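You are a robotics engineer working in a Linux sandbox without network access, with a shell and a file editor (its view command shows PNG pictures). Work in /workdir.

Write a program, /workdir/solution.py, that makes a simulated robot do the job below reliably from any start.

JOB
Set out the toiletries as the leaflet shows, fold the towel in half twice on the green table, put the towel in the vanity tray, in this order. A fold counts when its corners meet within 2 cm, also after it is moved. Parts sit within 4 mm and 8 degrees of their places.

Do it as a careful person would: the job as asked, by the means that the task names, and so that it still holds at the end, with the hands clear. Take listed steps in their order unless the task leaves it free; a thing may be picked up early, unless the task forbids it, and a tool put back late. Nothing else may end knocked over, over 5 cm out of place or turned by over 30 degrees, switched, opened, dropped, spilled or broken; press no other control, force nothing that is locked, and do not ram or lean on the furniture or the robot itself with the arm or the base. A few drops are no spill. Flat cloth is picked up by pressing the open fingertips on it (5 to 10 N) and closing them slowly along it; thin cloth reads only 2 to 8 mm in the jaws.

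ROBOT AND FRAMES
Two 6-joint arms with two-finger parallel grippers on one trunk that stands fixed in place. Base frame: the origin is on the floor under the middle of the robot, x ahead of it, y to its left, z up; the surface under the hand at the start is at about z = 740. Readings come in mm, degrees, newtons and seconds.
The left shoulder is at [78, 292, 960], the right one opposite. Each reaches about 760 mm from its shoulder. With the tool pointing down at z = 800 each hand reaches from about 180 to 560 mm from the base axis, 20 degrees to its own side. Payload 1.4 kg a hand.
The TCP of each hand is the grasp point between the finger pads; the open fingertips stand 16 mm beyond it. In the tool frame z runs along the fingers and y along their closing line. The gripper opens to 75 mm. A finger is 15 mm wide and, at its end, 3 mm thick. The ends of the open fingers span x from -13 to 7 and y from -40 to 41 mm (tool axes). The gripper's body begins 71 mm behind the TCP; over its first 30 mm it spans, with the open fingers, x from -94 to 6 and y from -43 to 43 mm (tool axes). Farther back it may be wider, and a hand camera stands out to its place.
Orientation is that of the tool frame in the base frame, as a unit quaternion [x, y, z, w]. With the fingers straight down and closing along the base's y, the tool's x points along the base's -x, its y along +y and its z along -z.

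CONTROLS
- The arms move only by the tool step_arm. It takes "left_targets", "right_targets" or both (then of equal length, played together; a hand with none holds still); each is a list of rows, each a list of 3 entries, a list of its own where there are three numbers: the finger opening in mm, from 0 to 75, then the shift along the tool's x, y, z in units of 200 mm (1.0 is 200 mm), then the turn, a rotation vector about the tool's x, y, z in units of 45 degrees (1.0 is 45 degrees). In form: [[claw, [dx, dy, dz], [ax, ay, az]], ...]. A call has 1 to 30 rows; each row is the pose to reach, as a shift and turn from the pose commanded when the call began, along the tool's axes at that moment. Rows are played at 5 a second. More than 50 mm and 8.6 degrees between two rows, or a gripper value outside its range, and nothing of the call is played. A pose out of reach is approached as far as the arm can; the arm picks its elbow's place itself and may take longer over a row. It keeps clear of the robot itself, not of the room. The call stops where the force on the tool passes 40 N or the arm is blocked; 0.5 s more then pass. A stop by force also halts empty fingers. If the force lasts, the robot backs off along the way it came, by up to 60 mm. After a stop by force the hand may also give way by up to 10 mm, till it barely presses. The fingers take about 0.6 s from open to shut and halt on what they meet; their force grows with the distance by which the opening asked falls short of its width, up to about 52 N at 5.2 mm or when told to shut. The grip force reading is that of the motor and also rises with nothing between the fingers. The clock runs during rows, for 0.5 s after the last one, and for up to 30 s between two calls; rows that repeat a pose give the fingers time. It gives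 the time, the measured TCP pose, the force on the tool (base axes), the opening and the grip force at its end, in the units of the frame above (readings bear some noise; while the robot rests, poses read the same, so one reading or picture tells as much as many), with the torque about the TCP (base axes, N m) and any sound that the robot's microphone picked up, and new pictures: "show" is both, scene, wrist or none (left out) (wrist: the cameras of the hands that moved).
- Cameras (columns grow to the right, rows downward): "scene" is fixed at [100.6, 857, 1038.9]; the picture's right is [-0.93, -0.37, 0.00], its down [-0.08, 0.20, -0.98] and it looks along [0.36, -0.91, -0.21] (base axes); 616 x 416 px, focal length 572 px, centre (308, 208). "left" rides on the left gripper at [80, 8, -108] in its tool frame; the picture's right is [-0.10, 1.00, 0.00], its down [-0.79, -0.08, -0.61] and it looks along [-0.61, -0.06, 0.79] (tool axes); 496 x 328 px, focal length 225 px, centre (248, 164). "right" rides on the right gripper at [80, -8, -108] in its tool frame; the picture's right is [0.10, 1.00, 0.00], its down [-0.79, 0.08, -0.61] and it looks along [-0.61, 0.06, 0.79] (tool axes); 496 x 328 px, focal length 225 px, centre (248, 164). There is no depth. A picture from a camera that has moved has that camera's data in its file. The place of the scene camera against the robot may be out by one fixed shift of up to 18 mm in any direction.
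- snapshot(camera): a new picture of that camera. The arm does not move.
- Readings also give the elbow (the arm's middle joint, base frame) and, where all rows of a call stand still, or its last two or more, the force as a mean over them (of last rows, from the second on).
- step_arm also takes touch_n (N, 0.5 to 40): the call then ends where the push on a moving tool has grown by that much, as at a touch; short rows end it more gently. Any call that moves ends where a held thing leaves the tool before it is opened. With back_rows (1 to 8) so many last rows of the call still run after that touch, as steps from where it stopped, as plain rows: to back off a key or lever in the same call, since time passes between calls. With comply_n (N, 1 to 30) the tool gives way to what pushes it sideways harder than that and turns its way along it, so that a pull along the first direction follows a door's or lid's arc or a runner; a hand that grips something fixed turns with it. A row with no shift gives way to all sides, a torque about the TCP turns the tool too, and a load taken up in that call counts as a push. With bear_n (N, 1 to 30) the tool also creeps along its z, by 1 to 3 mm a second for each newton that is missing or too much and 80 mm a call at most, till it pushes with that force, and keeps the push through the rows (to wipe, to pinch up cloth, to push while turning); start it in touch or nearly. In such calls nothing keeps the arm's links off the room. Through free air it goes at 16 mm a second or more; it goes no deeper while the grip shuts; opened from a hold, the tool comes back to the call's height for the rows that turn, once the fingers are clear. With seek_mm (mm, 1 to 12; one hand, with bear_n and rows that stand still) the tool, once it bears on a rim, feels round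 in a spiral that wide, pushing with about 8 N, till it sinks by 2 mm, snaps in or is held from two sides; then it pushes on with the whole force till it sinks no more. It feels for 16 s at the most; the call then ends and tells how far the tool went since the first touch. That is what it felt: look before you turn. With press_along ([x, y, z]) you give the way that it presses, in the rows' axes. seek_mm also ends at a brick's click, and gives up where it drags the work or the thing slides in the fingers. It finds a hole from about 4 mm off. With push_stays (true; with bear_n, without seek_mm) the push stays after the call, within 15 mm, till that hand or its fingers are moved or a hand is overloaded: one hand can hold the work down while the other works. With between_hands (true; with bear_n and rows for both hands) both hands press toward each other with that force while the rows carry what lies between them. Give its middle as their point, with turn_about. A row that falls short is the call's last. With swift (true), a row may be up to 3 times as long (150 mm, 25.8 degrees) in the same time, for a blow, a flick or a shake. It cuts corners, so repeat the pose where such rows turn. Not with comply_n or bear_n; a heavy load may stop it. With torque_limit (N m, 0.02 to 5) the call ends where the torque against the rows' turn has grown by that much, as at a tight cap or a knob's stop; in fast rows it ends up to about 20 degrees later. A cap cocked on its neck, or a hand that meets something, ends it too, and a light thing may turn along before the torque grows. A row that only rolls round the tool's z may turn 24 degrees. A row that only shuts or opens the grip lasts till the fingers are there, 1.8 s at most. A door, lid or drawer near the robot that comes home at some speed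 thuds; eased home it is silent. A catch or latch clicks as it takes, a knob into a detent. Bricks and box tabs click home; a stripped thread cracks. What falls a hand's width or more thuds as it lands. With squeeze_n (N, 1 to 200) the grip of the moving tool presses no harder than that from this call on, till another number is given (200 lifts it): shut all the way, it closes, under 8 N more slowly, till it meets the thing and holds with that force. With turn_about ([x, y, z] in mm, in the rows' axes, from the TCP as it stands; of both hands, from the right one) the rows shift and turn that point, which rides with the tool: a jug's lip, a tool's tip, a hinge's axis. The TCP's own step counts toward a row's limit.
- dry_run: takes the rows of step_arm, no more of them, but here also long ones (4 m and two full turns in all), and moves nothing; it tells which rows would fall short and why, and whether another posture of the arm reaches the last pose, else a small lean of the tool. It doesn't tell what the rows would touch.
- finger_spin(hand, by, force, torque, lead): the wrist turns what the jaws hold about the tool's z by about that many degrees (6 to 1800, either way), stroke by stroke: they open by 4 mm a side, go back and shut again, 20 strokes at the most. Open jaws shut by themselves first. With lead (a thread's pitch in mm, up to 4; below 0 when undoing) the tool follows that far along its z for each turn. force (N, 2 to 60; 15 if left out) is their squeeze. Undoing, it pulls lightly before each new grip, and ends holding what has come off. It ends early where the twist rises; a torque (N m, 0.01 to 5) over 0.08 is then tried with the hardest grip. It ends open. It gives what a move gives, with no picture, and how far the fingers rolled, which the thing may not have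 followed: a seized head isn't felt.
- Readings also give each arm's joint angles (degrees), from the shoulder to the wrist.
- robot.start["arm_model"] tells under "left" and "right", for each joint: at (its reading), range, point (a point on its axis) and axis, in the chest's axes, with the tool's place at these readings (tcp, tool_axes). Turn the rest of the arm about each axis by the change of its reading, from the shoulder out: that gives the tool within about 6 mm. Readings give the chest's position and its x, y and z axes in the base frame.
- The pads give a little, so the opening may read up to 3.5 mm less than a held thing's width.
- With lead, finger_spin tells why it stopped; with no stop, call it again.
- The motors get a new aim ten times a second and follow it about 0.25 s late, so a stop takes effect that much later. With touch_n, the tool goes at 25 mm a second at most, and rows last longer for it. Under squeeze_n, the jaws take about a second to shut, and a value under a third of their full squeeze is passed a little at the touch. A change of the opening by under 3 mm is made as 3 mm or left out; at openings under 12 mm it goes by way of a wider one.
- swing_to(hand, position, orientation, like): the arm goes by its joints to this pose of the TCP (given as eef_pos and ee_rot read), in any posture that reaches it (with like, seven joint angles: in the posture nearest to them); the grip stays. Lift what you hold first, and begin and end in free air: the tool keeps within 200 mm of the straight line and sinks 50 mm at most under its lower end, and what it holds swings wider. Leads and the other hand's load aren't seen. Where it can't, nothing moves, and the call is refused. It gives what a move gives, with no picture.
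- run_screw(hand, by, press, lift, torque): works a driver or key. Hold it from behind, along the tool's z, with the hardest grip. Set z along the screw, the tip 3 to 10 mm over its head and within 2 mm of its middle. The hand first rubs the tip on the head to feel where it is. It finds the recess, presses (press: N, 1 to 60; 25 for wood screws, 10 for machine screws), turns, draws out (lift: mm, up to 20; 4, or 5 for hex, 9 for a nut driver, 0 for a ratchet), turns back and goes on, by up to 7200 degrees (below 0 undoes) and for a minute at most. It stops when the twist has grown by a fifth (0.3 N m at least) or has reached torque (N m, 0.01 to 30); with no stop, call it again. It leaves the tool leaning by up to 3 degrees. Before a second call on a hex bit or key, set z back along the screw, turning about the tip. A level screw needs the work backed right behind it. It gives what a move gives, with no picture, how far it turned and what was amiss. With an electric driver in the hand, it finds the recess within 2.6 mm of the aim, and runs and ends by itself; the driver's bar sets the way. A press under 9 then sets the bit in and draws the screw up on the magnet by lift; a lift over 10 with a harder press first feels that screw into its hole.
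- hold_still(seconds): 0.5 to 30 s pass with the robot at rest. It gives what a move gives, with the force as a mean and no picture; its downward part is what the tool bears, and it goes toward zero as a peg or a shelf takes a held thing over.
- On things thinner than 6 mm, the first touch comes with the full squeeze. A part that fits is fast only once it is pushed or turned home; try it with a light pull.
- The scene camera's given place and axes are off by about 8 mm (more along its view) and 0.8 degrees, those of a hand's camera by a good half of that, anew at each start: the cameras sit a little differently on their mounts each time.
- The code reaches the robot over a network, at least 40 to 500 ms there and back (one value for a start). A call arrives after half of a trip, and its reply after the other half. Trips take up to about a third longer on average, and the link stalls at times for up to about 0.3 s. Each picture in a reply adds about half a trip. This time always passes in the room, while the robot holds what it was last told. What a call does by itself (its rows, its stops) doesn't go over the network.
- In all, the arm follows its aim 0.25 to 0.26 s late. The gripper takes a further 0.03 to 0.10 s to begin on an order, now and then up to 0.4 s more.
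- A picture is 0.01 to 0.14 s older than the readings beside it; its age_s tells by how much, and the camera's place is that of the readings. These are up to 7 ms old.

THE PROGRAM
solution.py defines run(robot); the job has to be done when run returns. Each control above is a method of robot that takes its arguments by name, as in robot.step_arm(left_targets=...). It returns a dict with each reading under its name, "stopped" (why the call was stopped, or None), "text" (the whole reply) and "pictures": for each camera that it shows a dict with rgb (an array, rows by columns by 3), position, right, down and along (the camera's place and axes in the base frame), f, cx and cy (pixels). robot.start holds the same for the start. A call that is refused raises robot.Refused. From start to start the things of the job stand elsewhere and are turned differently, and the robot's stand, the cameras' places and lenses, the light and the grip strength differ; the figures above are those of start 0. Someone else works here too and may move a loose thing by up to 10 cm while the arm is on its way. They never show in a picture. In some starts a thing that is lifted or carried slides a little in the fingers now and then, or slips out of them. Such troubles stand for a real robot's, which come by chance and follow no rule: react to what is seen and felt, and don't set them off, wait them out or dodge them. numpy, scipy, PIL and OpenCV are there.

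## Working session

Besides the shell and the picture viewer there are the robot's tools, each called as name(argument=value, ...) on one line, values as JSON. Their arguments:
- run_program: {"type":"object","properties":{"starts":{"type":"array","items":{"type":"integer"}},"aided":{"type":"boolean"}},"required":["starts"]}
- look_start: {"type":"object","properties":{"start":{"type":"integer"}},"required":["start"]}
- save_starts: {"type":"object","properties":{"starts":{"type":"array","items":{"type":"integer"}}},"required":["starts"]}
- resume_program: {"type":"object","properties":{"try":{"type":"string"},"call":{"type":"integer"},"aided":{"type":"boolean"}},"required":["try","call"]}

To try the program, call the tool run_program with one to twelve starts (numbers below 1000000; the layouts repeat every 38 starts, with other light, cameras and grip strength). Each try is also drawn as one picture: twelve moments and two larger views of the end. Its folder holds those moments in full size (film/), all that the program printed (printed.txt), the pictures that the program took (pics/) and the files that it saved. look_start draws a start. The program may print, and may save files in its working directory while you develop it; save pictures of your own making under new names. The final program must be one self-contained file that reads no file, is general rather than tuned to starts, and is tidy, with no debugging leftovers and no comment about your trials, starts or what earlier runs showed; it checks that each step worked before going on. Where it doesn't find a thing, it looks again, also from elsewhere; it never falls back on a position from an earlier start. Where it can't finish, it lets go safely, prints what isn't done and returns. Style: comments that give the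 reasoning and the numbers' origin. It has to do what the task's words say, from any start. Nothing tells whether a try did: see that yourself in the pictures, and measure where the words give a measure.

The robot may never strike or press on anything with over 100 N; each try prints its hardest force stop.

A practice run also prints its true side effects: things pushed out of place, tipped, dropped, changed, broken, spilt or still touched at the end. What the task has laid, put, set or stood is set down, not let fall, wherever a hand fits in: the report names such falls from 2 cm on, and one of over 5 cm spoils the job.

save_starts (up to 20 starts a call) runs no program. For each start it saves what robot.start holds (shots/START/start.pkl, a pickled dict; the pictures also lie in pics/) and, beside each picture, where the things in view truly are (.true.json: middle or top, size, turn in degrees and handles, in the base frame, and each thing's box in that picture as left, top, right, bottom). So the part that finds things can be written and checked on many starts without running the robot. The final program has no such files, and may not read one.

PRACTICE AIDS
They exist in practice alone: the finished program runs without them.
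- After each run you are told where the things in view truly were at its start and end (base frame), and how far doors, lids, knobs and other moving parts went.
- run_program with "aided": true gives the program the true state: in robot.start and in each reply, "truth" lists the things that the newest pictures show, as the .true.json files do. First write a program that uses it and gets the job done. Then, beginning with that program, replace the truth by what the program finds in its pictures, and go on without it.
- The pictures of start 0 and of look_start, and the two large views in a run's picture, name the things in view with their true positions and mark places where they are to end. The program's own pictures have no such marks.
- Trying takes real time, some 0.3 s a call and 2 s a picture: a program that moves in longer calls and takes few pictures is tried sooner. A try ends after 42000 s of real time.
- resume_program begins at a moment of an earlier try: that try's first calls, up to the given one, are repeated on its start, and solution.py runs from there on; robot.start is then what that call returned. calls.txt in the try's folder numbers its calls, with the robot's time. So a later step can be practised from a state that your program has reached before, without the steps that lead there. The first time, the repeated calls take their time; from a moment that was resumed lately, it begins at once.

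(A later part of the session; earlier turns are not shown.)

```bash
cd /workdir; python3 -c "
import numpy, scipy, cv2, PIL; print(numpy.__version__, scipy.__version__, cv2.__version__, PIL.__version__)"
python3 -c "import mujoco"; python3 -c "import matplotlib"; python3 -c "import torch"; which gcc g++ cc
cat > summ.py <<'E'
import json,pickle,numpy as np,sys
for s in range(28):
    T={}
    for c in ['scene','left','right']:
        for t in json.load(open(f'shots/{s}/pics/000_{c}.true.json'))['things']:
            T[t['name']+('_top' if 'top' in t else '')]=t
    d=pickle.load(open(f'shots/{s}/start.pkl','rb'))
    print('---',s,d['pictures']['scene']['position'],d['pictures']['scene']['f'],d['pictures']['left']['f'],d['pictures']['right']['f'],d['chest position'],d['left_eef_pos'],d['right_eef_pos'])
    for k,t in T.items():
        if k=='towel': print('  ',k,t['centre'],t['own_corners'],t['lies_open'],t['top_z'])
        else: print('  ',k,t.get('centre',t.get('top')),t['size'],t['yaw'],t.get('tilt'))
E
python3 summ.py
```

```text
2.3.5 1.16.1 4.12.0 12.3.0
--- 0 [ 100.6  857.  1038.9] 571.5 225.0 225.0 [-0.2, 0.0, 960.2] [279.5, 181.8, 1015.6] [267.6, -59.4, 991.6]
   lotion bottle [371.0, 185.0, 779.0] [30.0, 30.0, 78.0] 177.0 0
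   mouthwash bottle [467.0, 154.0, 779.0] [30.0, 30.0, 78.0] 16.0 0
   bath gel bottle [321.0, -171.0, 779.0] [30.0, 30.0, 78.0] -171.0 0
   dental kit [473.0, -358.0, 785.0] [34.0, 22.0, 90.0] 52.0 0
   wrapped soap [318.0, 3.0, 750.0] [46.0, 46.0, 20.0] -2.0 0
   towel [483.0, 265.0, 760.0] [[502.0, 305.0, 743.0], [526.0, 184.0, 744.0], [438.0, 149.0, 744.0], [431.0, 386.0, 743.0]] 0.31 812.0
   green table_top [630.0, 170.0, 740.0] [1290.0, 710.0] -90.0 None
   vanity tray_top [520.0, -91.0, 746.0] [200.0, 260.0] -90.0 None
   vanity tray [520.0, -125.0, 752.0] [284.0, 276.0, 24.0] -90.0 0
--- 1 [ 185.4  832.7 1061.1] 571.5 225.0 225.0 [0.1, 0.1, 959.8] [312.2, 120.5, 958.9] [365.6, -208.0, 958.8]
   lotion bottle [430.0, 69.0, 779.0] [30.0, 30.0, 78.0] 90.0 0
   mouthwash bottle [443.0, -75.0, 779.0] [30.0, 30.0, 78.0] 164.0 0
   bath gel bottle [449.0, -278.0, 779.0] [30.0, 30.0, 78.0] 85.0 0
   dental kit [400.0, -146.0, 785.0] [34.0, 22.0, 90.0] -89.0 0
   wrapped soap [544.0, -404.0, 750.0] [46.0, 46.0, 20.0] -158.0 0
   towel [536.0, 372.0, 762.0] [[544.0, 408.0, 743.0], [600.0, 292.0, 743.0], [539.0, 264.0, 770.0], [454.0, 470.0, 743.0]] 0.3 817.0
   green table_top [730.0, 170.0, 740.0] [1290.0, 710.0] -90.0 None
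   vanity tray_top [620.0, -91.0, 746.0] [200.0, 260.0] -90.0 None
   vanity tray [620.0, -125.0, 752.0] [284.0, 276.0, 24.0] -90.0 0
--- 2 [-688.2 1814.5 1425.9] 571.5 225.0 225.0 [-0.0, -0.1, 959.8] [252.4, 100.7, 1015.2] [353.1, -174.6, 958.8]
   lotion bottle [329.0, -387.0, 779.0] [30.0, 30.0, 78.0] 47.0 0
   mouthwash bottle [305.0, 117.0, 779.0] [30.0, 30.0, 78.0] 123.0 0
   bath gel bottle [391.0, 57.0, 779.0] [30.0, 30.0, 78.0] -28.0 0
   dental kit [236.0, -207.0, 785.0] [34.0, 22.0, 90.0] 74.0 0
   wrapped soap [214.0, -274.0, 750.0] [46.0, 46.0, 20.0] -172.0 0
   towel [309.0, 242.0, 759.0] [[315.0, 272.0, 743.0], [362.0, 170.0, 744.0], [271.0, 117.0, 743.0], [235.0, 356.0, 743.0]] 0.32 811.0
   green table_top [530.0, 120.0, 740.0] [1290.0, 710.0] -90.0 None
   vanity tray_top [420.0, -141.0, 746.0] [200.0, 260.0] -90.0 None
   vanity tray [420.0, -175.0, 752.0] [284.0, 276.0, 24.0] -90.0 0
   leaflet [695.0, -27.0, 873.0] [420.0, 193.0, 265.0] -86.0 0
--- 3 [ 131.9 1583.2 1330.7] 571.5 225.0 225.0 [0.0, 0.0, 959.8] [318.4, 98.5, 959.2] [304.5, -137.8, 1011.8]
   lotion bottle [403.0, 119.0, 779.0] [30.0, 30.0, 78.0] -58.0 0
   mouthwash bottle [442.0, -349.0, 779.0] [30.0, 30.0, 78.0] -98.0 0
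   bath gel bottle [524.0, 89.0, 779.0] [30.0, 30.0, 78.0] -15.0 0
   dental kit [383.0, -205.0, 785.0] [34.0, 22.0, 90.0] 98.0 0
   wrapped soap [372.0, -386.0, 750.0] [46.0, 46.0, 20.0] 74.0 0
   towel [537.0, 314.0, 761.0] [[525.0, 342.0, 743.0], [629.0, 270.0, 743.0], [586.0, 215.0, 754.0], [420.0, 358.0, 743.0]] 0.29 813.0
   green table_top [680.0, 120.0, 740.0] [1290.0, 710.0] -90.0 None
   vanity tray_top [570.0, -141.0, 746.0] [200.0, 260.0] -90.0 None
   vanity tray [570.0, -175.0, 752.0] [284.0, 276.0, 24.0] -90.0 0
--- 4 [ 413.5  843.4 1030.7] 481.9 225.0 225.0 [0.0, -0.1, 960.0] [323.0, 80.0, 959.6] [319.7, -230.1, 986.5]
   lotion bottle [428.0, -17.0, 779.0] [30.0, 30.0, 78.0] 111.0 0
   mouthwash bottle [376.0, -220.0, 779.0] [30.0, 30.0, 78.0] -85.0 0
   bath gel bottle [363.0, -148.0, 779.0] [30.0, 30.0, 78.0] -58.0 0
   dental kit [375.0, 35.0, 785.0] [34.0, 22.0, 90.0] 71.0 0
   wrapped soap [450.0, -449.0, 750.0] [46.0, 46.0, 20.0] -15.0 0
   towel [557.0, 177.0, 761.0] [[560.0, 204.0, 742.0], [613.0, 96.0, 744.0], [534.0, 76.0, 773.0], [476.0, 278.0, 743.0]] 0.28 814.0
   green table_top [680.0, 70.0, 740.0] [1290.0, 710.0] -90.0 None
   vanity tray_top [570.0, -191.0, 746.0] [200.0, 260.0] -90.0 None
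   vanity tray [570.0, -225.0, 752.0] [284.0, 276.0, 24.0] -90.0 0
--- 5 [ 300.4  898.6 1142. ] 571.5 225.0 225.0 [0.1, 0.1, 960.0] [355.6, 174.2, 958.4] [296.1, -148.7, 1012.9]
   lotion bottle [373.0, -16.0, 779.0] [30.0, 30.0, 78.0] 157.0 0
   mouthwash bottle [424.0, 128.0, 779.0] [30.0, 30.0, 78.0] 86.0 0
   bath gel bottle [393.0, -82.0, 779.0] [30.0, 30.0, 78.0] 153.0 0
   dental kit [385.0, -136.0, 785.0] [34.0, 22.0, 90.0] -83.0 0
   wrapped soap [479.0, -381.0, 750.0] [46.0, 46.0, 20.0] -97.0 0
   towel [518.0, 202.0, 762.0] [[519.0, 236.0, 743.0], [584.0, 131.0, 744.0], [510.0, 98.0, 772.0], [426.0, 290.0, 743.0]] 0.28 818.0
   green table_top [680.0, 120.0, 740.0] [1290.0, 710.0] -90.0 None
   vanity tray_top [570.0, -141.0, 746.0] [200.0, 260.0] -90.0 None
   vanity tray [570.0, -175.0, 752.0] [284.0, 276.0, 24.0] -90.0 0
--- 6 [  66.3  751.  1104.9] 571.5 225.0 225.0 [-0.2, -0.1, 959.9] [319.4, 91.6, 959.2] [290.4, -163.3, 1022.4]
   lotion bottle [419.0, 54.0, 779.0] [30.0, 30.0, 78.0] 118.0 0
   mouthwash bottle [395.0, -52.0, 779.0] [30.0, 30.0, 78.0] 39.0 0
   bath gel bottle [389.0, -157.0, 779.0] [30.0, 30.0, 78.0] 139.0 0
   dental kit [361.0, -311.0, 785.0] [34.0, 22.0, 90.0] 155.0 0
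   wrapped soap [481.0, -402.0, 750.0] [46.0, 46.0, 20.0] -109.0 0
   towel [566.0, 309.0, 762.0] [[571.0, 336.0, 743.0], [628.0, 226.0, 743.0], [555.0, 202.0, 773.0], [486.0, 399.0, 743.0]] 0.28 822.0
   green table_top [680.0, 120.0, 740.0] [1290.0, 710.0] -90.0 None
   vanity tray_top [570.0, -141.0, 746.0] [200.0, 260.0] -90.0 None
   vanity tray [570.0, -175.0, 752.0] [284.0, 276.0, 24.0] -90.0 0
--- 7 [ 157.   792.3 1248.2] 571.5 225.0 225.0 [-0.1, 0.1, 960.0] [317.3, 108.3, 958.6] [342.2, -194.8, 958.3]
   lotion bottle [452.0, 135.0, 779.0] [30.0, 30.0, 78.0] -22.0 0
   mouthwash bottle [364.0, -148.0, 779.0] [30.0, 30.0, 78.0] 84.0 0
   bath gel bottle [369.0, -233.0, 779.0] [30.0, 30.0, 78.0] 98.0 0
   dental kit [385.0, -371.0, 785.0] [34.0, 22.0, 90.0] 83.0 0
   wrapped soap [443.0, 44.0, 750.0] [46.0, 46.0, 20.0] -172.0 0
   towel [533.0, 317.0, 760.0] [[525.0, 355.0, 743.0], [621.0, 281.0, 744.0], [591.0, 218.0, 752.0], [421.0, 371.0, 743.0]] 0.32 815.0
   green table_top [680.0, 120.0, 740.0] [1290.0, 710.0] -90.0 None
   vanity tray_top [570.0, -141.0, 746.0] [200.0, 260.0] -90.0 None
   vanity tray [570.0, -175.0, 752.0] [284.0, 276.0, 24.0] -90.0 0
--- 8 [ 151.8  973.8 1078.5] 571.5 225.0 225.0 [0.0, -0.1, 960.0] [322.7, 228.7, 958.2] [294.3, -409.7, 956.1]
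   lotion bottle [355.0, 163.0, 779.0] [30.0, 30.0, 78.0] -175.0 0
   mouthwash bottle [454.0, -271.0, 779.0] [30.0, 30.0, 78.0] 134.0 0
   bath gel bottle [281.0, 43.0, 779.0] [30.0, 30.0, 78.0] -135.0 0
   dental kit [293.0, 140.0, 785.0] [34.0, 22.0, 90.0] -155.0 0
   wrapped soap [267.0, -69.0, 750.0] [46.0, 46.0, 20.0] -138.0 0
   towel [401.0, 327.0, 762.0] [[397.0, 363.0, 743.0], [496.0, 282.0, 743.0], [444.0, 231.0, 761.0], [295.0, 384.0, 743.0]] 0.29 817.0
   green table_top [580.0, 220.0, 740.0] [1290.0, 710.0] -90.0 None
   vanity tray_top [470.0, -41.0, 746.0] [200.0, 260.0] -90.0 None
   vanity tray [470.0, -75.0, 752.0] [284.0, 276.0, 24.0] -90.0 0
--- 9 [  83.1 -133.1 1828.9] 460.7 225.0 225.0 [0.0, 0.0, 960.1] [282.0, 433.1, 956.5] [296.9, -151.5, 1015.5]
   lotion bottle [239.0, -109.0, 779.0] [30.0, 30.0, 78.0] 94.0 0
   mouthwash bottle [379.0, 67.0, 779.0] [30.0, 30.0, 78.0] 176.0 0
   bath gel bottle [258.0, 101.0, 779.0] [30.0, 30.0, 78.0] -32.0 0
   dental kit [236.0, -182.0, 785.0] [34.0, 22.0, 90.0] 63.0 0
   wrapped soap [343.0, -515.0, 750.0] [46.0, 46.0, 20.0] -89.0 0
   towel [398.0, 163.0, 763.0] [[398.0, 198.0, 743.0], [476.0, 95.0, 743.0], [415.0, 68.0, 784.0], [299.0, 239.0, 743.0]] 0.28 820.0
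   green table_top [530.0, 70.0, 740.0] [1290.0, 710.0] -90.0 None
   vanity tray_top [420.0, -191.0, 746.0] [200.0, 260.0] -90.0 None
   vanity tray [420.0, -225.0, 752.0] [284.0, 276.0, 24.0] -90.0 0
   leaflet [706.0, -175.0, 873.0] [420.0, 193.0, 265.0] -86.0 0
--- 10 [ 140.2  728.8 1100.4] 571.5 225.0 225.0 [-0.1, 0.1, 960.1] [272.9, 18.1, 959.9] [287.1, -270.1, 958.0]
   lotion bottle [420.0, 73.0, 779.0] [30.0, 30.0, 78.0] 79.0 0
   mouthwash bottle [453.0, -490.0, 779.0] [30.0, 30.0, 78.0] 81.0 0
   bath gel bottle [371.0, -204.0, 779.0] [30.0, 30.0, 78.0] -110.0 0
   dental kit [534.0, -460.0, 785.0] [34.0, 22.0, 90.0] -132.0 0
   wrapped soap [370.0, -373.0, 750.0] [46.0, 46.0, 20.0] -84.0 0
   towel [490.0, 242.0, 761.0] [[485.0, 281.0, 743.0], [577.0, 193.0, 743.0], [535.0, 138.0, 770.0], [385.0, 306.0, 743.0]] 0.31 817.0
   green table_top [680.0, 70.0, 740.0] [1290.0, 710.0] -90.0 None
   vanity tray_top [570.0, -191.0, 746.0] [200.0, 260.0] -90.0 None
   vanity tray [570.0, -225.0, 752.0] [284.0, 276.0, 24.0] -90.0 0
--- 11 [ 290.9  846.  1119.9] 571.5 225.0 225.0 [0.0, -0.0, 960.0] [271.3, 37.5, 959.3] [373.1, -235.3, 958.6]
   lotion bottle [330.0, -195.0, 779.0] [30.0, 30.0, 78.0] 93.0 0
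   mouthwash bottle [295.0, -38.0, 779.0] [30.0, 30.0, 78.0] -113.0 0
   bath gel bottle [358.0, -44.0, 779.0] [30.0, 30.0, 78.0] -7.0 0
   dental kit [335.0, -323.0, 785.0] [34.0, 22.0, 90.0] 57.0 0
   wrapped soap [385.0, -432.0, 750.0] [46.0, 46.0, 20.0] 158.0 0
   towel [460.0, 178.0, 761.0] [[469.0, 211.0, 743.0], [531.0, 104.0, 743.0], [464.0, 73.0, 748.0], [368.0, 282.0, 743.0]] 0.31 812.0
   green table_top [630.0, 70.0, 740.0] [1290.0, 710.0] -90.0 None
   vanity tray_top [520.0, -191.0, 746.0] [200.0, 260.0] -90.0 None
   vanity tray [520.0, -225.0, 752.0] [284.0, 276.0, 24.0] -90.0 0
--- 12 [-1129.5  2130.4  1458.3] 571.5 225.0 225.0 [0.0, -0.1, 959.8] [270.6, 40.7, 959.0] [323.6, -355.6, 958.2]
   lotion bottle [290.0, 30.0, 779.0] [30.0, 30.0, 78.0] -125.0 0
   mouthwash bottle [487.0, 19.0, 779.0] [30.0, 30.0, 78.0] 154.0 0
   bath gel bottle [298.0, -378.0, 779.0] [30.0, 30.0, 78.0] -109.0 0
   dental kit [380.0, -458.0, 785.0] [34.0, 22.0, 90.0] -127.0 0
   wrapped soap [368.0, -540.0, 750.0] [46.0, 46.0, 20.0] -67.0 0
   towel [415.0, 198.0, 761.0] [[430.0, 236.0, 743.0], [464.0, 119.0, 744.0], [377.0, 79.0, 743.0], [354.0, 315.0, 743.0]] 0.31 808.0
   green table_top [580.0, 20.0, 740.0] [1290.0, 710.0] -90.0 None
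   vanity tray_top [470.0, -241.0, 746.0] [200.0, 260.0] -90.0 None
   vanity tray [470.0, -275.0, 752.0] [284.0, 276.0, 24.0] -90.0 0
--- 13 [ 163.4  891.7 1070.5] 571.5 225.0 225.0 [0.0, 0.1, 959.9] [307.6, 133.1, 1013.3] [314.4, -107.4, 959.0]
   lotion bottle [270.0, 115.0, 779.0] [30.0, 30.0, 78.0] -143.0 0
   mouthwash bottle [284.0, -80.0, 779.0] [30.0, 30.0, 78.0] -58.0 0
   bath gel bottle [272.0, -160.0, 779.0] [30.0, 30.0, 78.0] 47.0 0
   dental kit [286.0, -343.0, 785.0] [34.0, 22.0, 90.0] 84.0 0
   wrapped soap [260.0, -235.0, 750.0] [46.0, 46.0, 20.0] -89.0 0
   towel [490.0, 289.0, 761.0] [[498.0, 322.0, 743.0], [557.0, 204.0, 743.0], [498.0, 183.0, 768.0], [399.0, 400.0, 743.0]] 0.3 817.0
   green table_top [580.0, 170.0, 740.0] [1290.0, 710.0] -90.0 None
   vanity tray_top [470.0, -91.0, 746.0] [200.0, 260.0] -90.0 None
   vanity tray [470.0, -125.0, 752.0] [284.0, 276.0, 24.0] -90.0 0
--- 14 [-775.5 1658.3 1369.3] 571.5 225.0 225.0 [-0.1, 0.1, 960.2] [255.9, 92.9, 997.7] [329.9, -214.7, 958.3]
   lotion bottle [405.0, 69.0, 779.0] [30.0, 30.0, 78.0] -114.0 0
   mouthwash bottle [339.0, -371.0, 779.0] [30.0, 30.0, 78.0] -129.0 0
   bath gel bottle [312.0, -265.0, 779.0] [30.0, 30.0, 78.0] 114.0 0
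   dental kit [335.0, -155.0, 785.0] [34.0, 22.0, 90.0] -96.0 0
   wrapped soap [453.0, -19.0, 750.0] [46.0, 46.0, 20.0] 155.0 0
   towel [496.0, 232.0, 763.0] [[497.0, 270.0, 743.0], [568.0, 167.0, 744.0], [500.0, 126.0, 768.0], [399.0, 317.0, 743.0]] 0.28 818.0
   green table_top [630.0, 70.0, 740.0] [1290.0, 710.0] -90.0 None
   vanity tray_top [520.0, -191.0, 746.0] [200.0, 260.0] -90.0 None
   vanity tray [520.0, -225.0, 752.0] [284.0, 276.0, 24.0] -90.0 0
--- 15 [ 181.9  815.6 1087.9] 571.5 225.0 225.0 [0.0, -0.1, 960.1] [266.1, 58.5, 958.5] [294.6, -156.5, 998.5]
   lotion bottle [565.0, 114.0, 779.0] [30.0, 30.0, 78.0] 4.0 0
   mouthwash bottle [372.0, -79.0, 779.0] [30.0, 30.0, 78.0] -161.0 0
   bath gel bottle [460.0, -393.0, 779.0] [30.0, 30.0, 78.0] -28.0 0
   dental kit [347.0, -332.0, 785.0] [34.0, 22.0, 90.0] -27.0 0
   wrapped soap [381.0, -211.0, 750.0] [46.0, 46.0, 20.0] -54.0 0
   towel [590.0, 283.0, 762.0] [[591.0, 318.0, 743.0], [655.0, 212.0, 744.0], [584.0, 178.0, 767.0], [499.0, 371.0, 743.0]] 0.27 818.0
   vanity tray_top [570.0, -141.0, 746.0] [200.0, 260.0] -90.0 None
   vanity tray [570.0, -175.0, 752.0] [284.0, 276.0, 24.0] -90.0 0
--- 16 [ 232.3 1223.5 1284.2] 571.5 225.0 225.0 [0.1, 0.1, 960.0] [307.8, 132.8, 958.5] [343.2, -193.1, 958.7]
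   lotion bottle [335.0, 105.0, 779.0] [30.0, 30.0, 78.0] 105.0 0
   mouthwash bottle [391.0, 128.0, 779.0] [30.0, 30.0, 78.0] -112.0 0
   bath gel bottle [267.0, -137.0, 779.0] [30.0, 30.0, 78.0] -45.0 0
   dental kit [266.0, -340.0, 785.0] [34.0, 22.0, 90.0] 44.0 0
   wrapped soap [391.0, -355.0, 750.0] [46.0, 46.0, 20.0] -179.0 0
   towel [445.0, 325.0, 762.0] [[455.0, 360.0, 743.0], [507.0, 245.0, 744.0], [432.0, 222.0, 775.0], [371.0, 429.0, 743.0]] 0.28 817.0
   green table_top [580.0, 120.0, 740.0] [1290.0, 710.0] -90.0 None
   vanity tray_top [470.0, -141.0, 746.0] [200.0, 260.0] -90.0 None
   vanity tray [470.0, -175.0, 752.0] [284.0, 276.0, 24.0] -90.0 0
--- 17 [ 290.9  962.1 1225.3] 533.9 225.0 225.0 [-0.1, -0.2, 959.9] [288.6, 165.1, 1008.1] [269.0, -40.7, 959.6]
   lotion bottle [343.0, 144.0, 779.0] [30.0, 30.0, 78.0] -38.0 0
   mouthwash bottle [360.0, -269.0, 779.0] [30.0, 30.0, 78.0] 141.0 0
   bath gel bottle [286.0, 198.0, 779.0] [30.0, 30.0, 78.0] 143.0 0
   dental kit [213.0, -78.0, 785.0] [34.0, 22.0, 90.0] -50.0 0
   wrapped soap [214.0, -268.0, 750.0] [46.0, 46.0, 20.0] 136.0 0
   towel [309.0, 397.0, 760.0] [[325.0, 437.0, 743.0], [358.0, 317.0, 744.0], [266.0, 276.0, 743.0], [247.0, 525.0, 743.0]] 0.32 813.0
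   green table_top [530.0, 220.0, 740.0] [1290.0, 710.0] -90.0 None
   vanity tray_top [420.0, -41.0, 746.0] [200.0, 260.0] -90.0 None
   vanity tray [420.0, -75.0, 752.0] [284.0, 276.0, 24.0] -90.0 0
--- 18 [ 118.7 1137.4 1294.2] 571.5 225.0 225.0 [0.0, -0.1, 960.0] [266.7, 64.2, 991.4] [325.6, -263.6, 1003.5]
   lotion bottle [430.0, 13.0, 779.0] [30.0, 30.0, 78.0] 128.0 0
   mouthwash bottle [344.0, -117.0, 779.0] [30.0, 30.0, 78.0] 152.0 0
   bath gel bottle [405.0, -411.0, 779.0] [30.0, 30.0, 78.0] -161.0 0
   dental kit [360.0, -515.0, 785.0] [34.0, 22.0, 90.0] 126.0 0
   wrapped soap [334.0, -284.0, 750.0] [46.0, 46.0, 20.0] 35.0 0
   towel [524.0, 189.0, 762.0] [[513.0, 224.0, 743.0], [621.0, 156.0, 743.0], [572.0, 96.0, 769.0], [410.0, 230.0, 743.0]] 0.28 817.0
   green table_top [630.0, 70.0, 740.0] [1290.0, 710.0] -90.0 None
   vanity tray_top [520.0, -191.0, 746.0] [200.0, 260.0] -90.0 None
   vanity tray [520.0, -225.0, 752.0] [284.0, 276.0, 24.0] -90.0 0
--- 19 [ 215.7 -139.3 1797.2] 301.2 225.0 225.0 [0.1, 0.1, 960.1] [252.6, 377.0, 981.8] [316.0, -346.1, 956.4]
   lotion bottle [235.0, 246.0, 779.0] [30.0, 30.0, 78.0] -159.0 0
   mouthwash bottle [397.0, 119.0, 779.0] [30.0, 30.0, 78.0] -100.0 0
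   bath gel bottle [389.0, 295.0, 779.0] [30.0, 30.0, 78.0] -135.0 0
   dental kit [433.0, 67.0, 785.0] [34.0, 22.0, 90.0] -46.0 0
   wrapped soap [536.0, -25.0, 750.0] [46.0, 46.0, 20.0] -45.0 0
   towel [313.0, 524.0, 761.0] [[291.0, 548.0, 743.0], [411.0, 520.0, 744.0], [382.0, 442.0, 765.0], [192.0, 518.0, 743.0]] 0.29 817.0
   green table_top [467.0, 495.0, 740.0] [1290.0, 710.0] -45.0 None
   vanity tray_top [573.0, 233.0, 746.0] [200.0, 260.0] -45.0 None
--- 20 [  39.1 1049.6 1245. ] 571.5 225.0 225.0 [0.0, 0.0, 960.2] [273.3, 18.5, 959.2] [328.6, -301.7, 958.6]
   lotion bottle [345.0, -52.0, 779.0] [30.0, 30.0, 78.0] -56.0 0
   mouthwash bottle [310.0, -337.0, 779.0] [30.0, 30.0, 78.0] -49.0 0
   bath gel bottle [333.0, -175.0, 779.0] [30.0, 30.0, 78.0] 53.0 0
   dental kit [319.0, -260.0, 785.0] [34.0, 22.0, 90.0] 114.0 0
   wrapped soap [366.0, -526.0, 750.0] [46.0, 46.0, 20.0] -54.0 0
   towel [447.0, 196.0, 763.0] [[444.0, 230.0, 743.0], [530.0, 156.0, 743.0], [480.0, 97.0, 760.0], [348.0, 262.0, 743.0]] 0.28 819.0
   green table_top [630.0, 20.0, 740.0] [1290.0, 710.0] -90.0 None
   vanity tray_top [520.0, -241.0, 746.0] [200.0, 260.0] -90.0 None
   vanity tray [520.0, -275.0, 752.0] [284.0, 276.0, 24.0] -90.0 0
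--- 21 [  44.8  705.3 1213.3] 571.5 225.0 225.0 [-0.0, 0.0, 960.0] [318.4, 84.5, 958.9] [374.7, -222.7, 958.6]
   lotion bottle [396.0, -180.0, 779.0] [30.0, 30.0, 78.0] -53.0 0
   mouthwash bottle [417.0, 122.0, 779.0] [30.0, 30.0, 78.0] -24.0 0
   bath gel bottle [454.0, 18.0, 779.0] [30.0, 30.0, 78.0] 48.0 0
   dental kit [509.0, -386.0, 785.0] [34.0, 22.0, 90.0] -48.0 0
   wrapped soap [368.0, -276.0, 750.0] [46.0, 46.0, 20.0] -147.0 0
   towel [524.0, 220.0, 762.0] [[530.0, 251.0, 743.0], [578.0, 137.0, 744.0], [502.0, 116.0, 774.0], [445.0, 323.0, 743.0]] 0.28 818.0
   green table_top [680.0, 120.0, 740.0] [1290.0, 710.0] -90.0 None
   vanity tray_top [570.0, -141.0, 746.0] [200.0, 260.0] -90.0 None
   vanity tray [570.0, -175.0, 752.0] [284.0, 276.0, 24.0] -90.0 0
--- 22 [ 170.  1162.9 1274.8] 571.5 225.0 225.0 [0.2, -0.0, 960.2] [324.0, 77.0, 960.2] [280.1, -180.5, 1019.3]
   lotion bottle [378.0, -177.0, 779.0] [30.0, 30.0, 78.0] 95.0 0
   mouthwash bottle [452.0, 44.0, 779.0] [30.0, 30.0, 78.0] 46.0 0
   bath gel bottle [420.0, -435.0, 779.0] [30.0, 30.0, 78.0] -170.0 0
   dental kit [345.0, 7.0, 785.0] [34.0, 22.0, 90.0] 165.0 0
   wrapped soap [372.0, -329.0, 750.0] [46.0, 46.0, 20.0] -96.0 0
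   towel [472.0, 293.0, 761.0] [[464.0, 331.0, 743.0], [558.0, 251.0, 744.0], [507.0, 189.0, 768.0], [365.0, 355.0, 743.0]] 0.29 814.0
   green table_top [680.0, 120.0, 740.0] [1290.0, 710.0] -90.0 None
   vanity tray_top [570.0, -141.0, 746.0] [200.0, 260.0] -90.0 None
   vanity tray [570.0, -175.0, 752.0] [284.0, 276.0, 24.0] -90.0 0
--- 23 [-458.7 1257.1 1572.2] 571.5 225.0 225.0 [-0.1, 0.1, 960.1] [270.5, 40.2, 959.8] [326.5, -220.8, 985.3]
   lotion bottle [308.0, 37.0, 779.0] [30.0, 30.0, 78.0] 128.0 0
   mouthwash bottle [266.0, -391.0, 779.0] [30.0, 30.0, 78.0] 173.0 0
   bath gel bottle [288.0, -279.0, 779.0] [30.0, 30.0, 78.0] 34.0 0
   dental kit [292.0, -184.0, 785.0] [34.0, 22.0, 90.0] 89.0 0
   wrapped soap [342.0, -373.0, 750.0] [46.0, 46.0, 20.0] -21.0 0
   towel [373.0, 190.0, 763.0] [[360.0, 222.0, 743.0], [464.0, 166.0, 744.0], [421.0, 100.0, 769.0], [254.0, 226.0, 743.0]] 0.28 819.0
   green table_top [580.0, 120.0, 740.0] [1290.0, 710.0] -90.0 None
   vanity tray_top [470.0, -141.0, 746.0] [200.0, 260.0] -90.0 None
   vanity tray [470.0, -175.0, 752.0] [284.0, 276.0, 24.0] -90.0 0
--- 24 [-577.1 1290.  1523.1] 571.5 225.0 225.0 [-0.0, -0.1, 960.1] [317.3, 236.9, 1014.5] [292.2, -413.0, 956.7]
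   lotion bottle [374.0, 115.0, 779.0] [30.0, 30.0, 78.0] -24.0 0
   mouthwash bottle [302.0, 210.0, 779.0] [30.0, 30.0, 78.0] 65.0 0
   bath gel bottle [290.0, -28.0, 779.0] [30.0, 30.0, 78.0] -127.0 0
   dental kit [269.0, -82.0, 785.0] [34.0, 22.0, 90.0] 88.0 0
   wrapped soap [295.0, -299.0, 750.0] [46.0, 46.0, 20.0] -167.0 0
   towel [425.0, 376.0, 762.0] [[419.0, 413.0, 743.0], [514.0, 333.0, 744.0], [456.0, 277.0, 770.0], [318.0, 435.0, 743.0]] 0.29 818.0
   green table_top [580.0, 220.0, 740.0] [1290.0, 710.0] -90.0 None
   vanity tray_top [470.0, -41.0, 746.0] [200.0, 260.0] -90.0 None
   vanity tray [470.0, -75.0, 752.0] [284.0, 276.0, 24.0] -90.0 0
--- 25 [-780.4 1506.6 1743.5] 571.5 225.0 225.0 [0.0, -0.0, 960.0] [273.1, 17.7, 960.2] [301.1, -253.8, 1028.4]
   lotion bottle [414.0, 38.0, 779.0] [30.0, 30.0, 78.0] 131.0 0
   mouthwash bottle [493.0, -456.0, 779.0] [30.0, 30.0, 78.0] -11.0 0
   bath gel bottle [328.0, -167.0, 779.0] [30.0, 30.0, 78.0] -65.0 0
   dental kit [344.0, -353.0, 785.0] [34.0, 22.0, 90.0] -90.0 0
   wrapped soap [348.0, -498.0, 750.0] [46.0, 46.0, 20.0] 59.0 0
   towel [490.0, 155.0, 762.0] [[499.0, 188.0, 743.0], [491.0, 34.0, 743.0], [488.0, 47.0, 752.0], [420.0, 258.0, 743.0]] 0.31 817.0
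   green table_top [630.0, 20.0, 740.0] [1290.0, 710.0] -90.0 None
   vanity tray_top [520.0, -241.0, 746.0] [200.0, 260.0] -90.0 None
   vanity tray [520.0, -275.0, 752.0] [284.0, 276.0, 24.0] -90.0 0
--- 26 [  26.5  722.4 1147.7] 571.5 225.0 225.0 [0.1, -0.2, 960.0] [300.5, 392.7, 957.5] [309.4, -244.7, 958.5]
   lotion bottle [380.0, -43.0, 779.0] [30.0, 30.0, 78.0] -157.0 0
   mouthwash bottle [368.0, -458.0, 779.0] [30.0, 30.0, 78.0] -52.0 0
   bath gel bottle [427.0, 29.0, 779.0] [30.0, 30.0, 78.0] 111.0 0
   dental kit [266.0, -412.0, 785.0] [34.0, 22.0, 90.0] 105.0 0
   wrapped soap [279.0, -288.0, 750.0] [46.0, 46.0, 20.0] -2.0 0
   towel [427.0, 111.0, 764.0] [[442.0, 132.0, 743.0], [488.0, 38.0, 743.0], [413.0, -4.0, 799.0], [351.0, 206.0, 743.0]] 0.29 826.0
   green table_top [580.0, 20.0, 740.0] [1290.0, 710.0] -90.0 None
   vanity tray_top [470.0, -241.0, 746.0] [200.0, 260.0] -90.0 None
   vanity tray [470.0, -275.0, 752.0] [284.0, 276.0, 24.0] -90.0 0
--- 27 [  -5.3 1211.5 1161.1] 571.5 225.0 225.0 [0.0, -0.0, 960.1] [313.3, 242.7, 996.3] [267.1, -59.2, 958.5]
   lotion bottle [306.0, 49.0, 779.0] [30.0, 30.0, 78.0] 71.0 0
   mouthwash bottle [393.0, 148.0, 779.0] [30.0, 30.0, 78.0] -16.0 0
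   bath gel bottle [375.0, 214.0, 779.0] [30.0, 30.0, 78.0] 80.0 0
   dental kit [314.0, -73.0, 785.0] [34.0, 22.0, 90.0] -21.0 0
   wrapped soap [325.0, -300.0, 750.0] [46.0, 46.0, 20.0] -52.0 0
   towel [502.0, 281.0, 761.0] [[509.0, 315.0, 743.0], [551.0, 198.0, 744.0], [473.0, 180.0, 775.0], [433.0, 384.0, 743.0]] 0.3 815.0
   green table_top [630.0, 170.0, 740.0] [1290.0, 710.0] -90.0 None
   vanity tray_top [520.0, -91.0, 746.0] [200.0, 260.0] -90.0 None
   vanity tray [520.0, -125.0, 752.0] [284.0, 276.0, 24.0] -90.0 0Traceback (most recent call last):
  File "<string>", line 1, in <module>
    import matplotlib
ModuleNotFoundError: No module named 'matplotlib'
Traceback (most recent call last):
  File "<string>", line 1, in <module>
    import torch
ModuleNotFoundError: No module named 'torch'
which: no gcc in (/usr/local/sbin:/usr/local/bin:/usr/sbin:/usr/bin:/sbin:/bin)
which: no g++ in (/usr/local/sbin:/usr/local/bin:/usr/sbin:/usr/bin:/sbin:/bin)
which: no cc in (/usr/local/sbin:/usr/local/bin:/usr/sbin:/usr/bin:/sbin:/bin)
```

```bash
cd /workdir; mkdir -p v; cat > mont.py <<'E'
import sys
from PIL import Image, ImageDraw
def mont(files,out,cols=3,scale=1.0):
    ims=[Image.open(f).convert('RGB') for f in files]
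    w=int(max(i.width for i in ims)*scale);h=int(max(i.height for i in ims)*scale)
    rows=(len(ims)+cols-1)//cols
    M=Image.new('RGB',(w*cols,h*rows))
    for k,(i,f) in enumerate(zip(ims,files)):
        i=i.resize((int(i.width*scale),int(i.height*scale)),Image.LANCZOS)
        ImageDraw.Draw(i).text((2,2),f[-40:],fill=(255,255,0))
        M.paste(i,((k%cols)*w,(k//cols)*h))
    M.save(out)
if __name__=='__main__':
    mont(sys.argv[4:],sys.argv[1],int(sys.argv[2]),float(sys.argv[3]))
E
python3 mont.py v/a.png 3 1 shots/{1,2,3,4,5,6,7,8,9}/pics/000_scene.png
```

```text
(no output)
```

View /workdir/v/a.png

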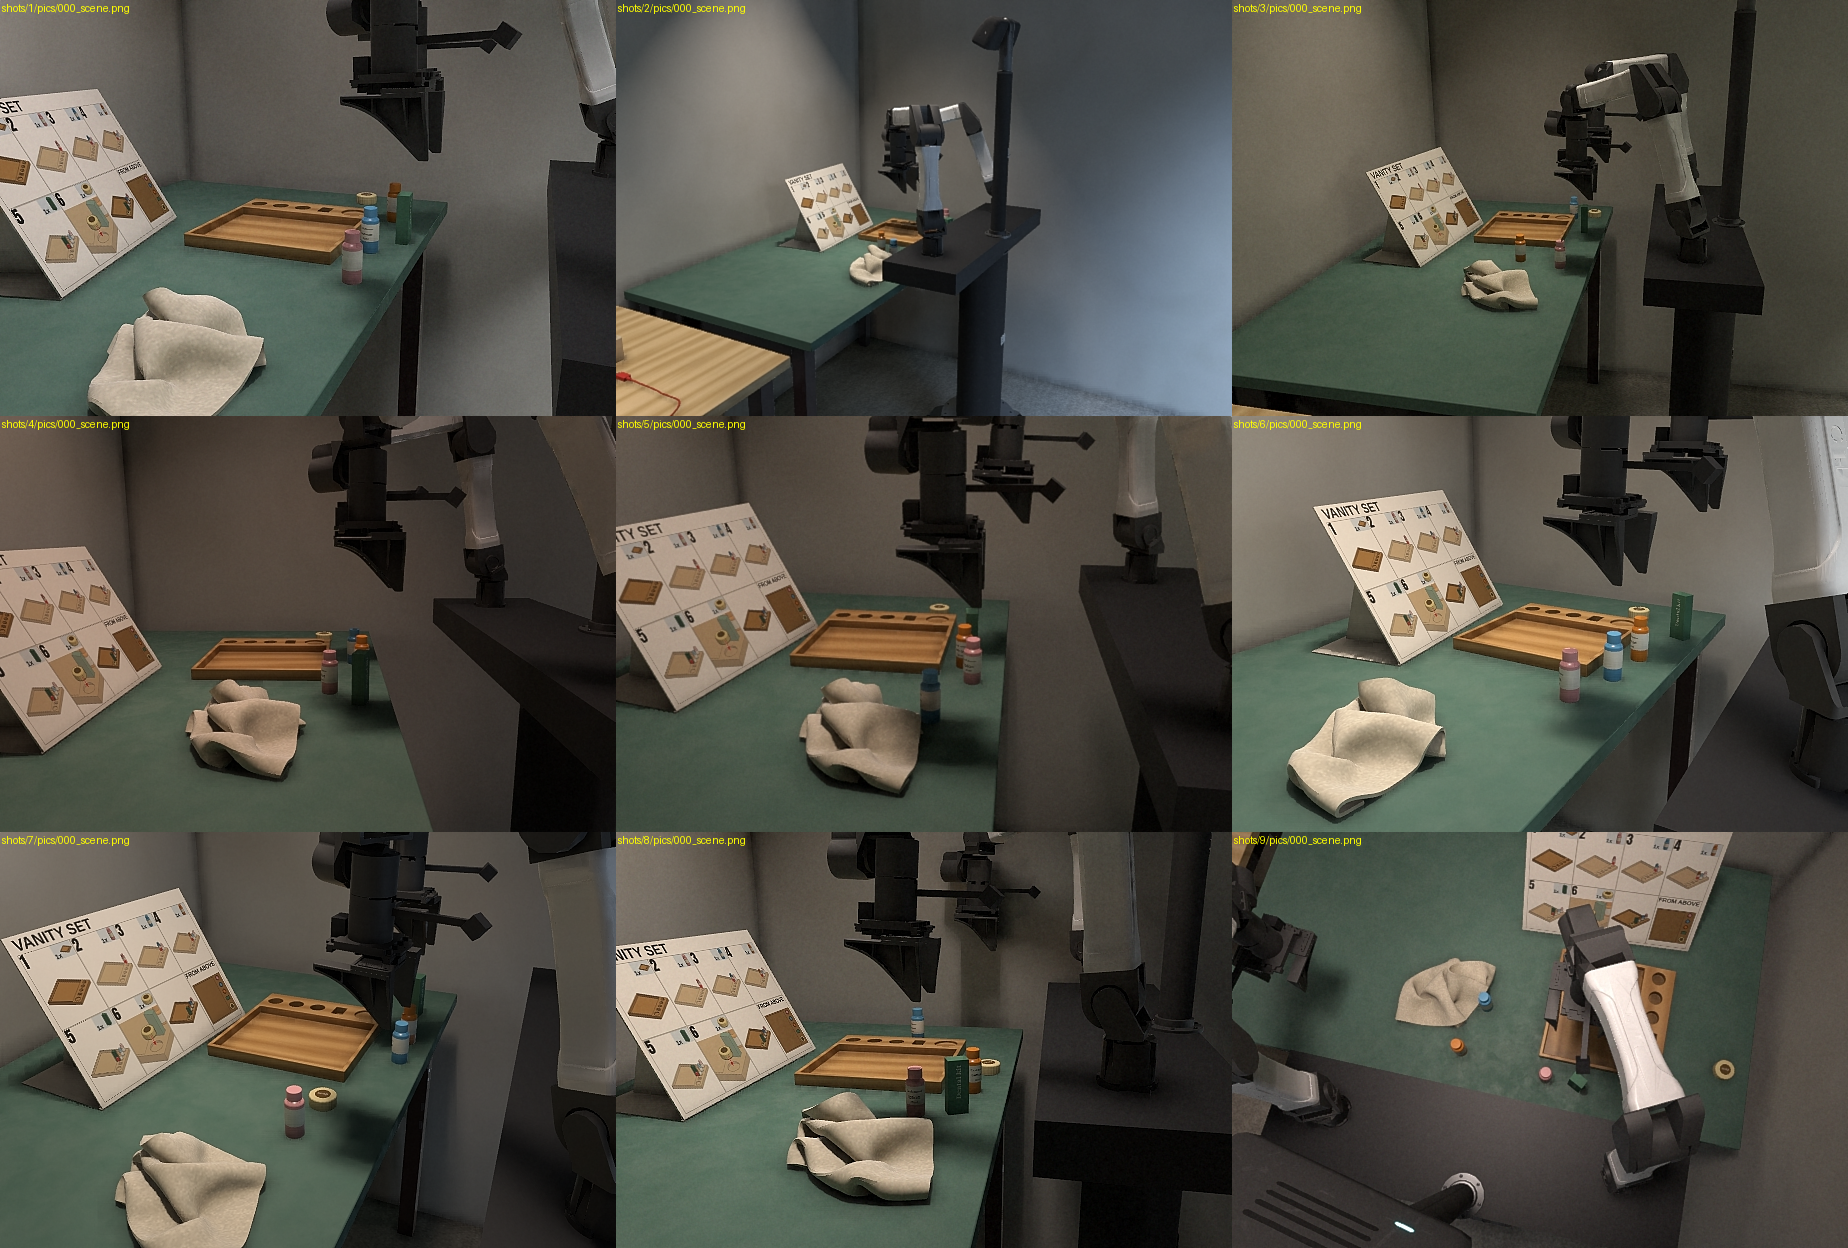

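save_starts(starts=[28,29,30,31,32,33,34,35,36,37,38,39])

```text
shots/28: start.pkl, pics/000_scene.true.json, pics/000_right.true.json, pics/000_left.true.json
shots/29: start.pkl, pics/000_scene.true.json, pics/000_right.true.json, pics/000_left.true.json
shots/30: start.pkl, pics/000_scene.true.json, pics/000_right.true.json, pics/000_left.true.json
shots/31: start.pkl, pics/000_scene.true.json, pics/000_right.true.json, pics/000_left.true.json
shots/32: start.pkl, pics/000_scene.true.json, pics/000_right.true.json, pics/000_left.true.json
shots/33: start.pkl, pics/000_scene.true.json, pics/000_right.true.json, pics/000_left.true.json
shots/34: start.pkl, pics/000_scene.true.json, pics/000_right.true.json, pics/000_left.true.json
shots/35: start.pkl, pics/000_scene.true.json, pics/000_right.true.json, pics/000_left.true.json
shots/36: start.pkl, pics/000_scene.true.json, pics/000_right.true.json, pics/000_left.true.json
shots/37: start.pkl, pics/000_scene.true.json, pics/000_right.true.json, pics/000_left.true.json
shots/38: start.pkl, pics/000_scene.true.json, pics/000_right.true.json, pics/000_left.true.json
shots/39: start.pkl, pics/000_scene.true.json, pics/000_right.true.json, pics/000_left.true.json
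```

```bash
cd /workdir; cat > summ.py <<'E'
import json,pickle,numpy as np,sys
for s in range(28,40):
    T={}
    for c in ['scene','left','right']:
        for t in json.load(open(f'shots/{s}/pics/000_{c}.true.json'))['things']:
            T[t['name']+('_top' if 'top' in t else '')]=t
    print(s,' '.join(f"{k[:5]}{[int(x) for x in t.get('centre',t.get('top'))[:2]]}"+(f"/{t['yaw']}" if 'top' in t or k=='leaflet' else '') for k,t in T.items()))
E
python3 summ.py
sed -n '1,/^if __name__/p' kin.py | head -n -1 > solution.py
cat >> solution.py <<'E'
def run(robot):
    print([m for m in dir(robot) if not m.startswith('_')])
    def go(h,p,yaw,pitch):
        try:
            r=robot.swing_to(hand=h,position=list(map(float,p)),orientation=Rot.from_matrix(tool(yaw,pitch)).as_quat().tolist())
            print(p,yaw,pitch,r['text'])
        except robot.Refused as e:
            print('refused',e)
        r=robot.snapshot(camera=h)
        print(r['text']); print(r.get('truth'))
    go('left',[300,330,1000],0,0)
    go('right',[350,-200,980],0,0)
    go('right',[450,-230,880],0,5)
    go('right',[640,-100,900],10,40)
    go('right',[660,-200,920],10,45)
    go('right',[660,-30,930],20,45)
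    go('right',[600,-100,1000],10,40)
    go('left',[420,280,930],0,0)
    r=robot.step_arm(left_targets=[[40,[0,0,0.1],[0,0,0]],[0,[0,0,0.2],[0,0,0]],[0,[0,0,0.2],[0,0,0]]],show='both')
    print(r['text'],r.keys())
    r=robot.dry_run(left_targets=[[40,[0,0,0.1],[0,0,0]],[0,[-2,0,0.2],[0,0,0]]])
    print(r)
E
```

```text
28 lotio[278, -42] mouth[453, 66] bath [244, 29] denta[283, -209] wrapp[369, -370] towel[380, 237] green[580, 120]/-90.0 vanit[470, -141]/-90.0 vanit[470, -175]
29 lotio[370, 47] mouth[390, -257] bath [385, -203] denta[461, -386] wrapp[557, -380] towel[537, 222] green[680, 120]/-90.0 vanit[570, -141]/-90.0 vanit[570, -175]
30 lotio[351, -329] mouth[340, -242] bath [340, -62] denta[351, -494] wrapp[293, -316] towel[494, 85] green[630, 20]/-90.0 vanit[520, -241]/-90.0 vanit[520, -275]
31 lotio[517, 27] mouth[542, -401] bath [430, 26] denta[383, -159] wrapp[356, -293] towel[517, 338] green[680, 120]/-90.0 vanit[570, -141]/-90.0 vanit[570, -175]
32 lotio[415, 105] mouth[497, 106] bath [378, -181] denta[395, -283] wrapp[396, -374] towel[540, 283] green[680, 120]/-90.0 vanit[570, -141]/-90.0 vanit[570, -175]
33 lotio[295, -3] mouth[284, -90] bath [320, 138] denta[434, 41] wrapp[359, -408] towel[373, 310] green[580, 120]/-90.0 vanit[470, -141]/-90.0 vanit[470, -175] leafl[732, -59]/-88.0
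34 lotio[498, 31] mouth[346, 171] bath [416, 131] denta[448, 84] wrapp[630, -22] towel[227, 544] green[431, 530]/-45.0 vanit[538, 268]/-45.0 vanit[562, 244] leafl[693, 540]/-50.0
35 lotio[468, -318] mouth[342, -114] bath [355, 53] denta[432, 57] wrapp[332, -245] towel[448, 294] green[630, 170]/-90.0 vanit[520, -91]/-90.0 vanit[520, -125]
36 lotio[565, 117] mouth[439, 0] bath [440, 117] denta[474, -355] wrapp[431, -202] towel[560, 332] green[730, 170]/-90.0 vanit[620, -91]/-90.0
37 lotio[378, 153] mouth[480, 79] bath [318, -22] denta[314, -119] wrapp[319, -251] towel[481, 334] green[630, 170]/-90.0 vanit[520, -91]/-90.0 vanit[520, -125]
38 lotio[371, 185] mouth[467, 154] bath [321, -171] denta[473, -358] wrapp[318, 3] towel[483, 265] green[630, 170]/-90.0 vanit[520, -91]/-90.0 vanit[520, -125]
39 lotio[430, 69] mouth[443, -75] bath [449, -278] denta[400, -146] wrapp[544, -404] towel[536, 372] green[730, 170]/-90.0 vanit[620, -91]/-90.0 vanit[620, -125]
```

run_program(starts=[0], aided=true)

```text
start 0: the program ran to its end; ended at 11 s after 18 calls; force stops 0; side effects: none; picture: runs/005_start0/film.png
truly, at the start (base frame, mm): lotion bottle middle [371.0, 185.0, 779.0], turned 177.0 degrees; mouthwash bottle middle [467.0, 154.0, 779.0], turned 16.0 degrees; bath gel bottle middle [321.0, -171.0, 779.0], turned -171.0 degrees; dental kit middle [473.0, -358.0, 785.0], turned 52.0 degrees; wrapped soap middle [318.0, 3.0, 750.0], turned -2.0 degrees; towel middle [483.0, 265.0, 760.0], its own corners [[502.0, 305.0, 743.0], [526.0, 184.0, 744.0], [438.0, 149.0, 744.0], [431.0, 386.0, 743.0]], 31% lying open; green table top [630.0, 170.0, 740.0], turned -90.0 degrees; vanity tray top [520.0, -91.0, 746.0], turned -90.0 degrees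; vanity tray middle [520.0, -125.0, 752.0], turned -90.0 degrees
truly, at the end (base frame, mm): lotion bottle middle [371.0, 185.0, 779.0], turned 177.0 degrees; mouthwash bottle middle [467.0, 154.0, 779.0], turned 16.0 degrees; bath gel bottle middle [321.0, -171.0, 779.0], turned -171.0 degrees; dental kit middle [473.0, -358.0, 785.0], turned 52.0 degrees; wrapped soap middle [318.0, 3.0, 750.0], turned -2.0 degrees; towel middle [483.0, 265.0, 760.0], its own corners [[502.0, 305.0, 743.0], [526.0, 184.0, 744.0], [438.0, 149.0, 744.0], [431.0, 386.0, 743.0]], 31% lying open; green table top [630.0, 170.0, 740.0], turned -90.0 degrees; vanity tray top [520.0, -91.0, 746.0], turned -90.0 degrees; vanity tray middle [520.0, -125.0, 752.0], turned -90.0 degrees; leaflet middle [835.0, 14.0, 873.0], turned -82.0 degrees
1134.0]
left joints allow a turn about the tool's z of: [120.0, -120.0]
chest position: [-0.2, 0.0, 960.2]
chest axes: [[1.0, 0.0, 0.0], [0.0, 1.0, 0.0], [0.0, 0.0, 1.0]] dict_keys(['stopped', 'text', 'time_s', 'left_eef_pos', 'left_ee_rot', 'left_wrist_force', 'left_ft_torque', 'left_finger_gap', 'left_gripper_force', 'left_joint angles', 'left_elbow', 'right_eef_pos', 'right_ee_rot', 'right_wrist_force', 'right_ft_torque', 'right_finger_gap', 'right_gripper_force', 'right_joint angles', 'right_elbow', "left joints allow a turn about the tool's z of", 'chest position', 'chest axes', 'truth', 'pictures'])
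{'stopped': None, 'text': 'left hand would fall short: row 2 (row 2: joint 4 at its end (1 is at the shoulder); short by 291.0 mm and 0.0 degrees; no clear posture reaches the last pose from here)', 'left hand would fall short': 'row 2 (row 2: joint 4 at its end (1 is at the shoulder); short by 291.0 mm and 0.0 degrees; no clear posture reaches the last pose from here)', 'truth': [{'name': 'lotion bottle', 'centre': [371.0, 185.0, 779.0], 'size': [30.0, 30.0, 78.0], 'yaw': 177.0, 'tilt': 0, 'foot_top_z': [740.0, 818.0]}, {'name': 'mouthwash bottle', 'centre': [467.0, 154.0, 779.0], 'size': [30.0, 30.0, 78.0], 'yaw': 16.0, 'tilt': 0, 'foot_top_z': [740.0, 818.0]}, {'name': 'bath gel bottle', 'centre': [321.0, -171.0, 779.0], 'size': [30.0, 30.0, 78.0], 'yaw': -171.0, 'tilt': 0, 'foot_top_z': [740.0, 818.0]}, {'name': 'dental kit', 'centre': [473.0, -358.0, 785.0], 'size': [34.0, 22.0, 90.0], 'yaw': 52.0, 'tilt': 0, 'foot_top_z': [740.0, 830.0]}, {'name': 'wrapped soap', 'centre': [318.0, 3.0, 750.0], 'size': [46.0, 46.0, 20.0], 'yaw': -2.0, 'tilt': 0, 'foot_top_z': [740.0, 760.0]}, {'name': 'towel', 'centre': [483.0, 265.0, 760.0], 'corners': [[543.0, 322.0, 763.0], [452.0, 421.0, 757.0], [376.0, 266.0, 759.0], [516.0, 151.0, 743.0]], 'top_z': 812.0, 'own_corners': [[502.0, 305.0, 743.0], [526.0, 184.0, 744.0], [438.0, 149.0, 744.0], [431.0, 386.0, 743.0]], 'lies_open': 0.31}, {'name': 'green table', 'top': [630.0, 170.0, 740.0], 'size': [1290.0, 710.0], 'yaw': -90.0}, {'name': 'vanity tray', 'top': [520.0, -91.0, 746.0], 'size': [200.0, 260.0], 'yaw': -90.0}, {'name': 'vanity tray', 'centre': [520.0, -125.0, 752.0], 'size': [284.0, 276.0, 24.0], 'yaw': -90.0, 'tilt': 0, 'foot_top_z': [740.0, 764.0]}, {'name': 'leaflet', 'centre': [835.0, 14.0, 873.0], 'size': [420.0, 193.0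, 265.0], 'yaw': -82.0, 'tilt': 0, 'foot_top_z': [740.0, 1005.0]}], 'pictures': {}}
```

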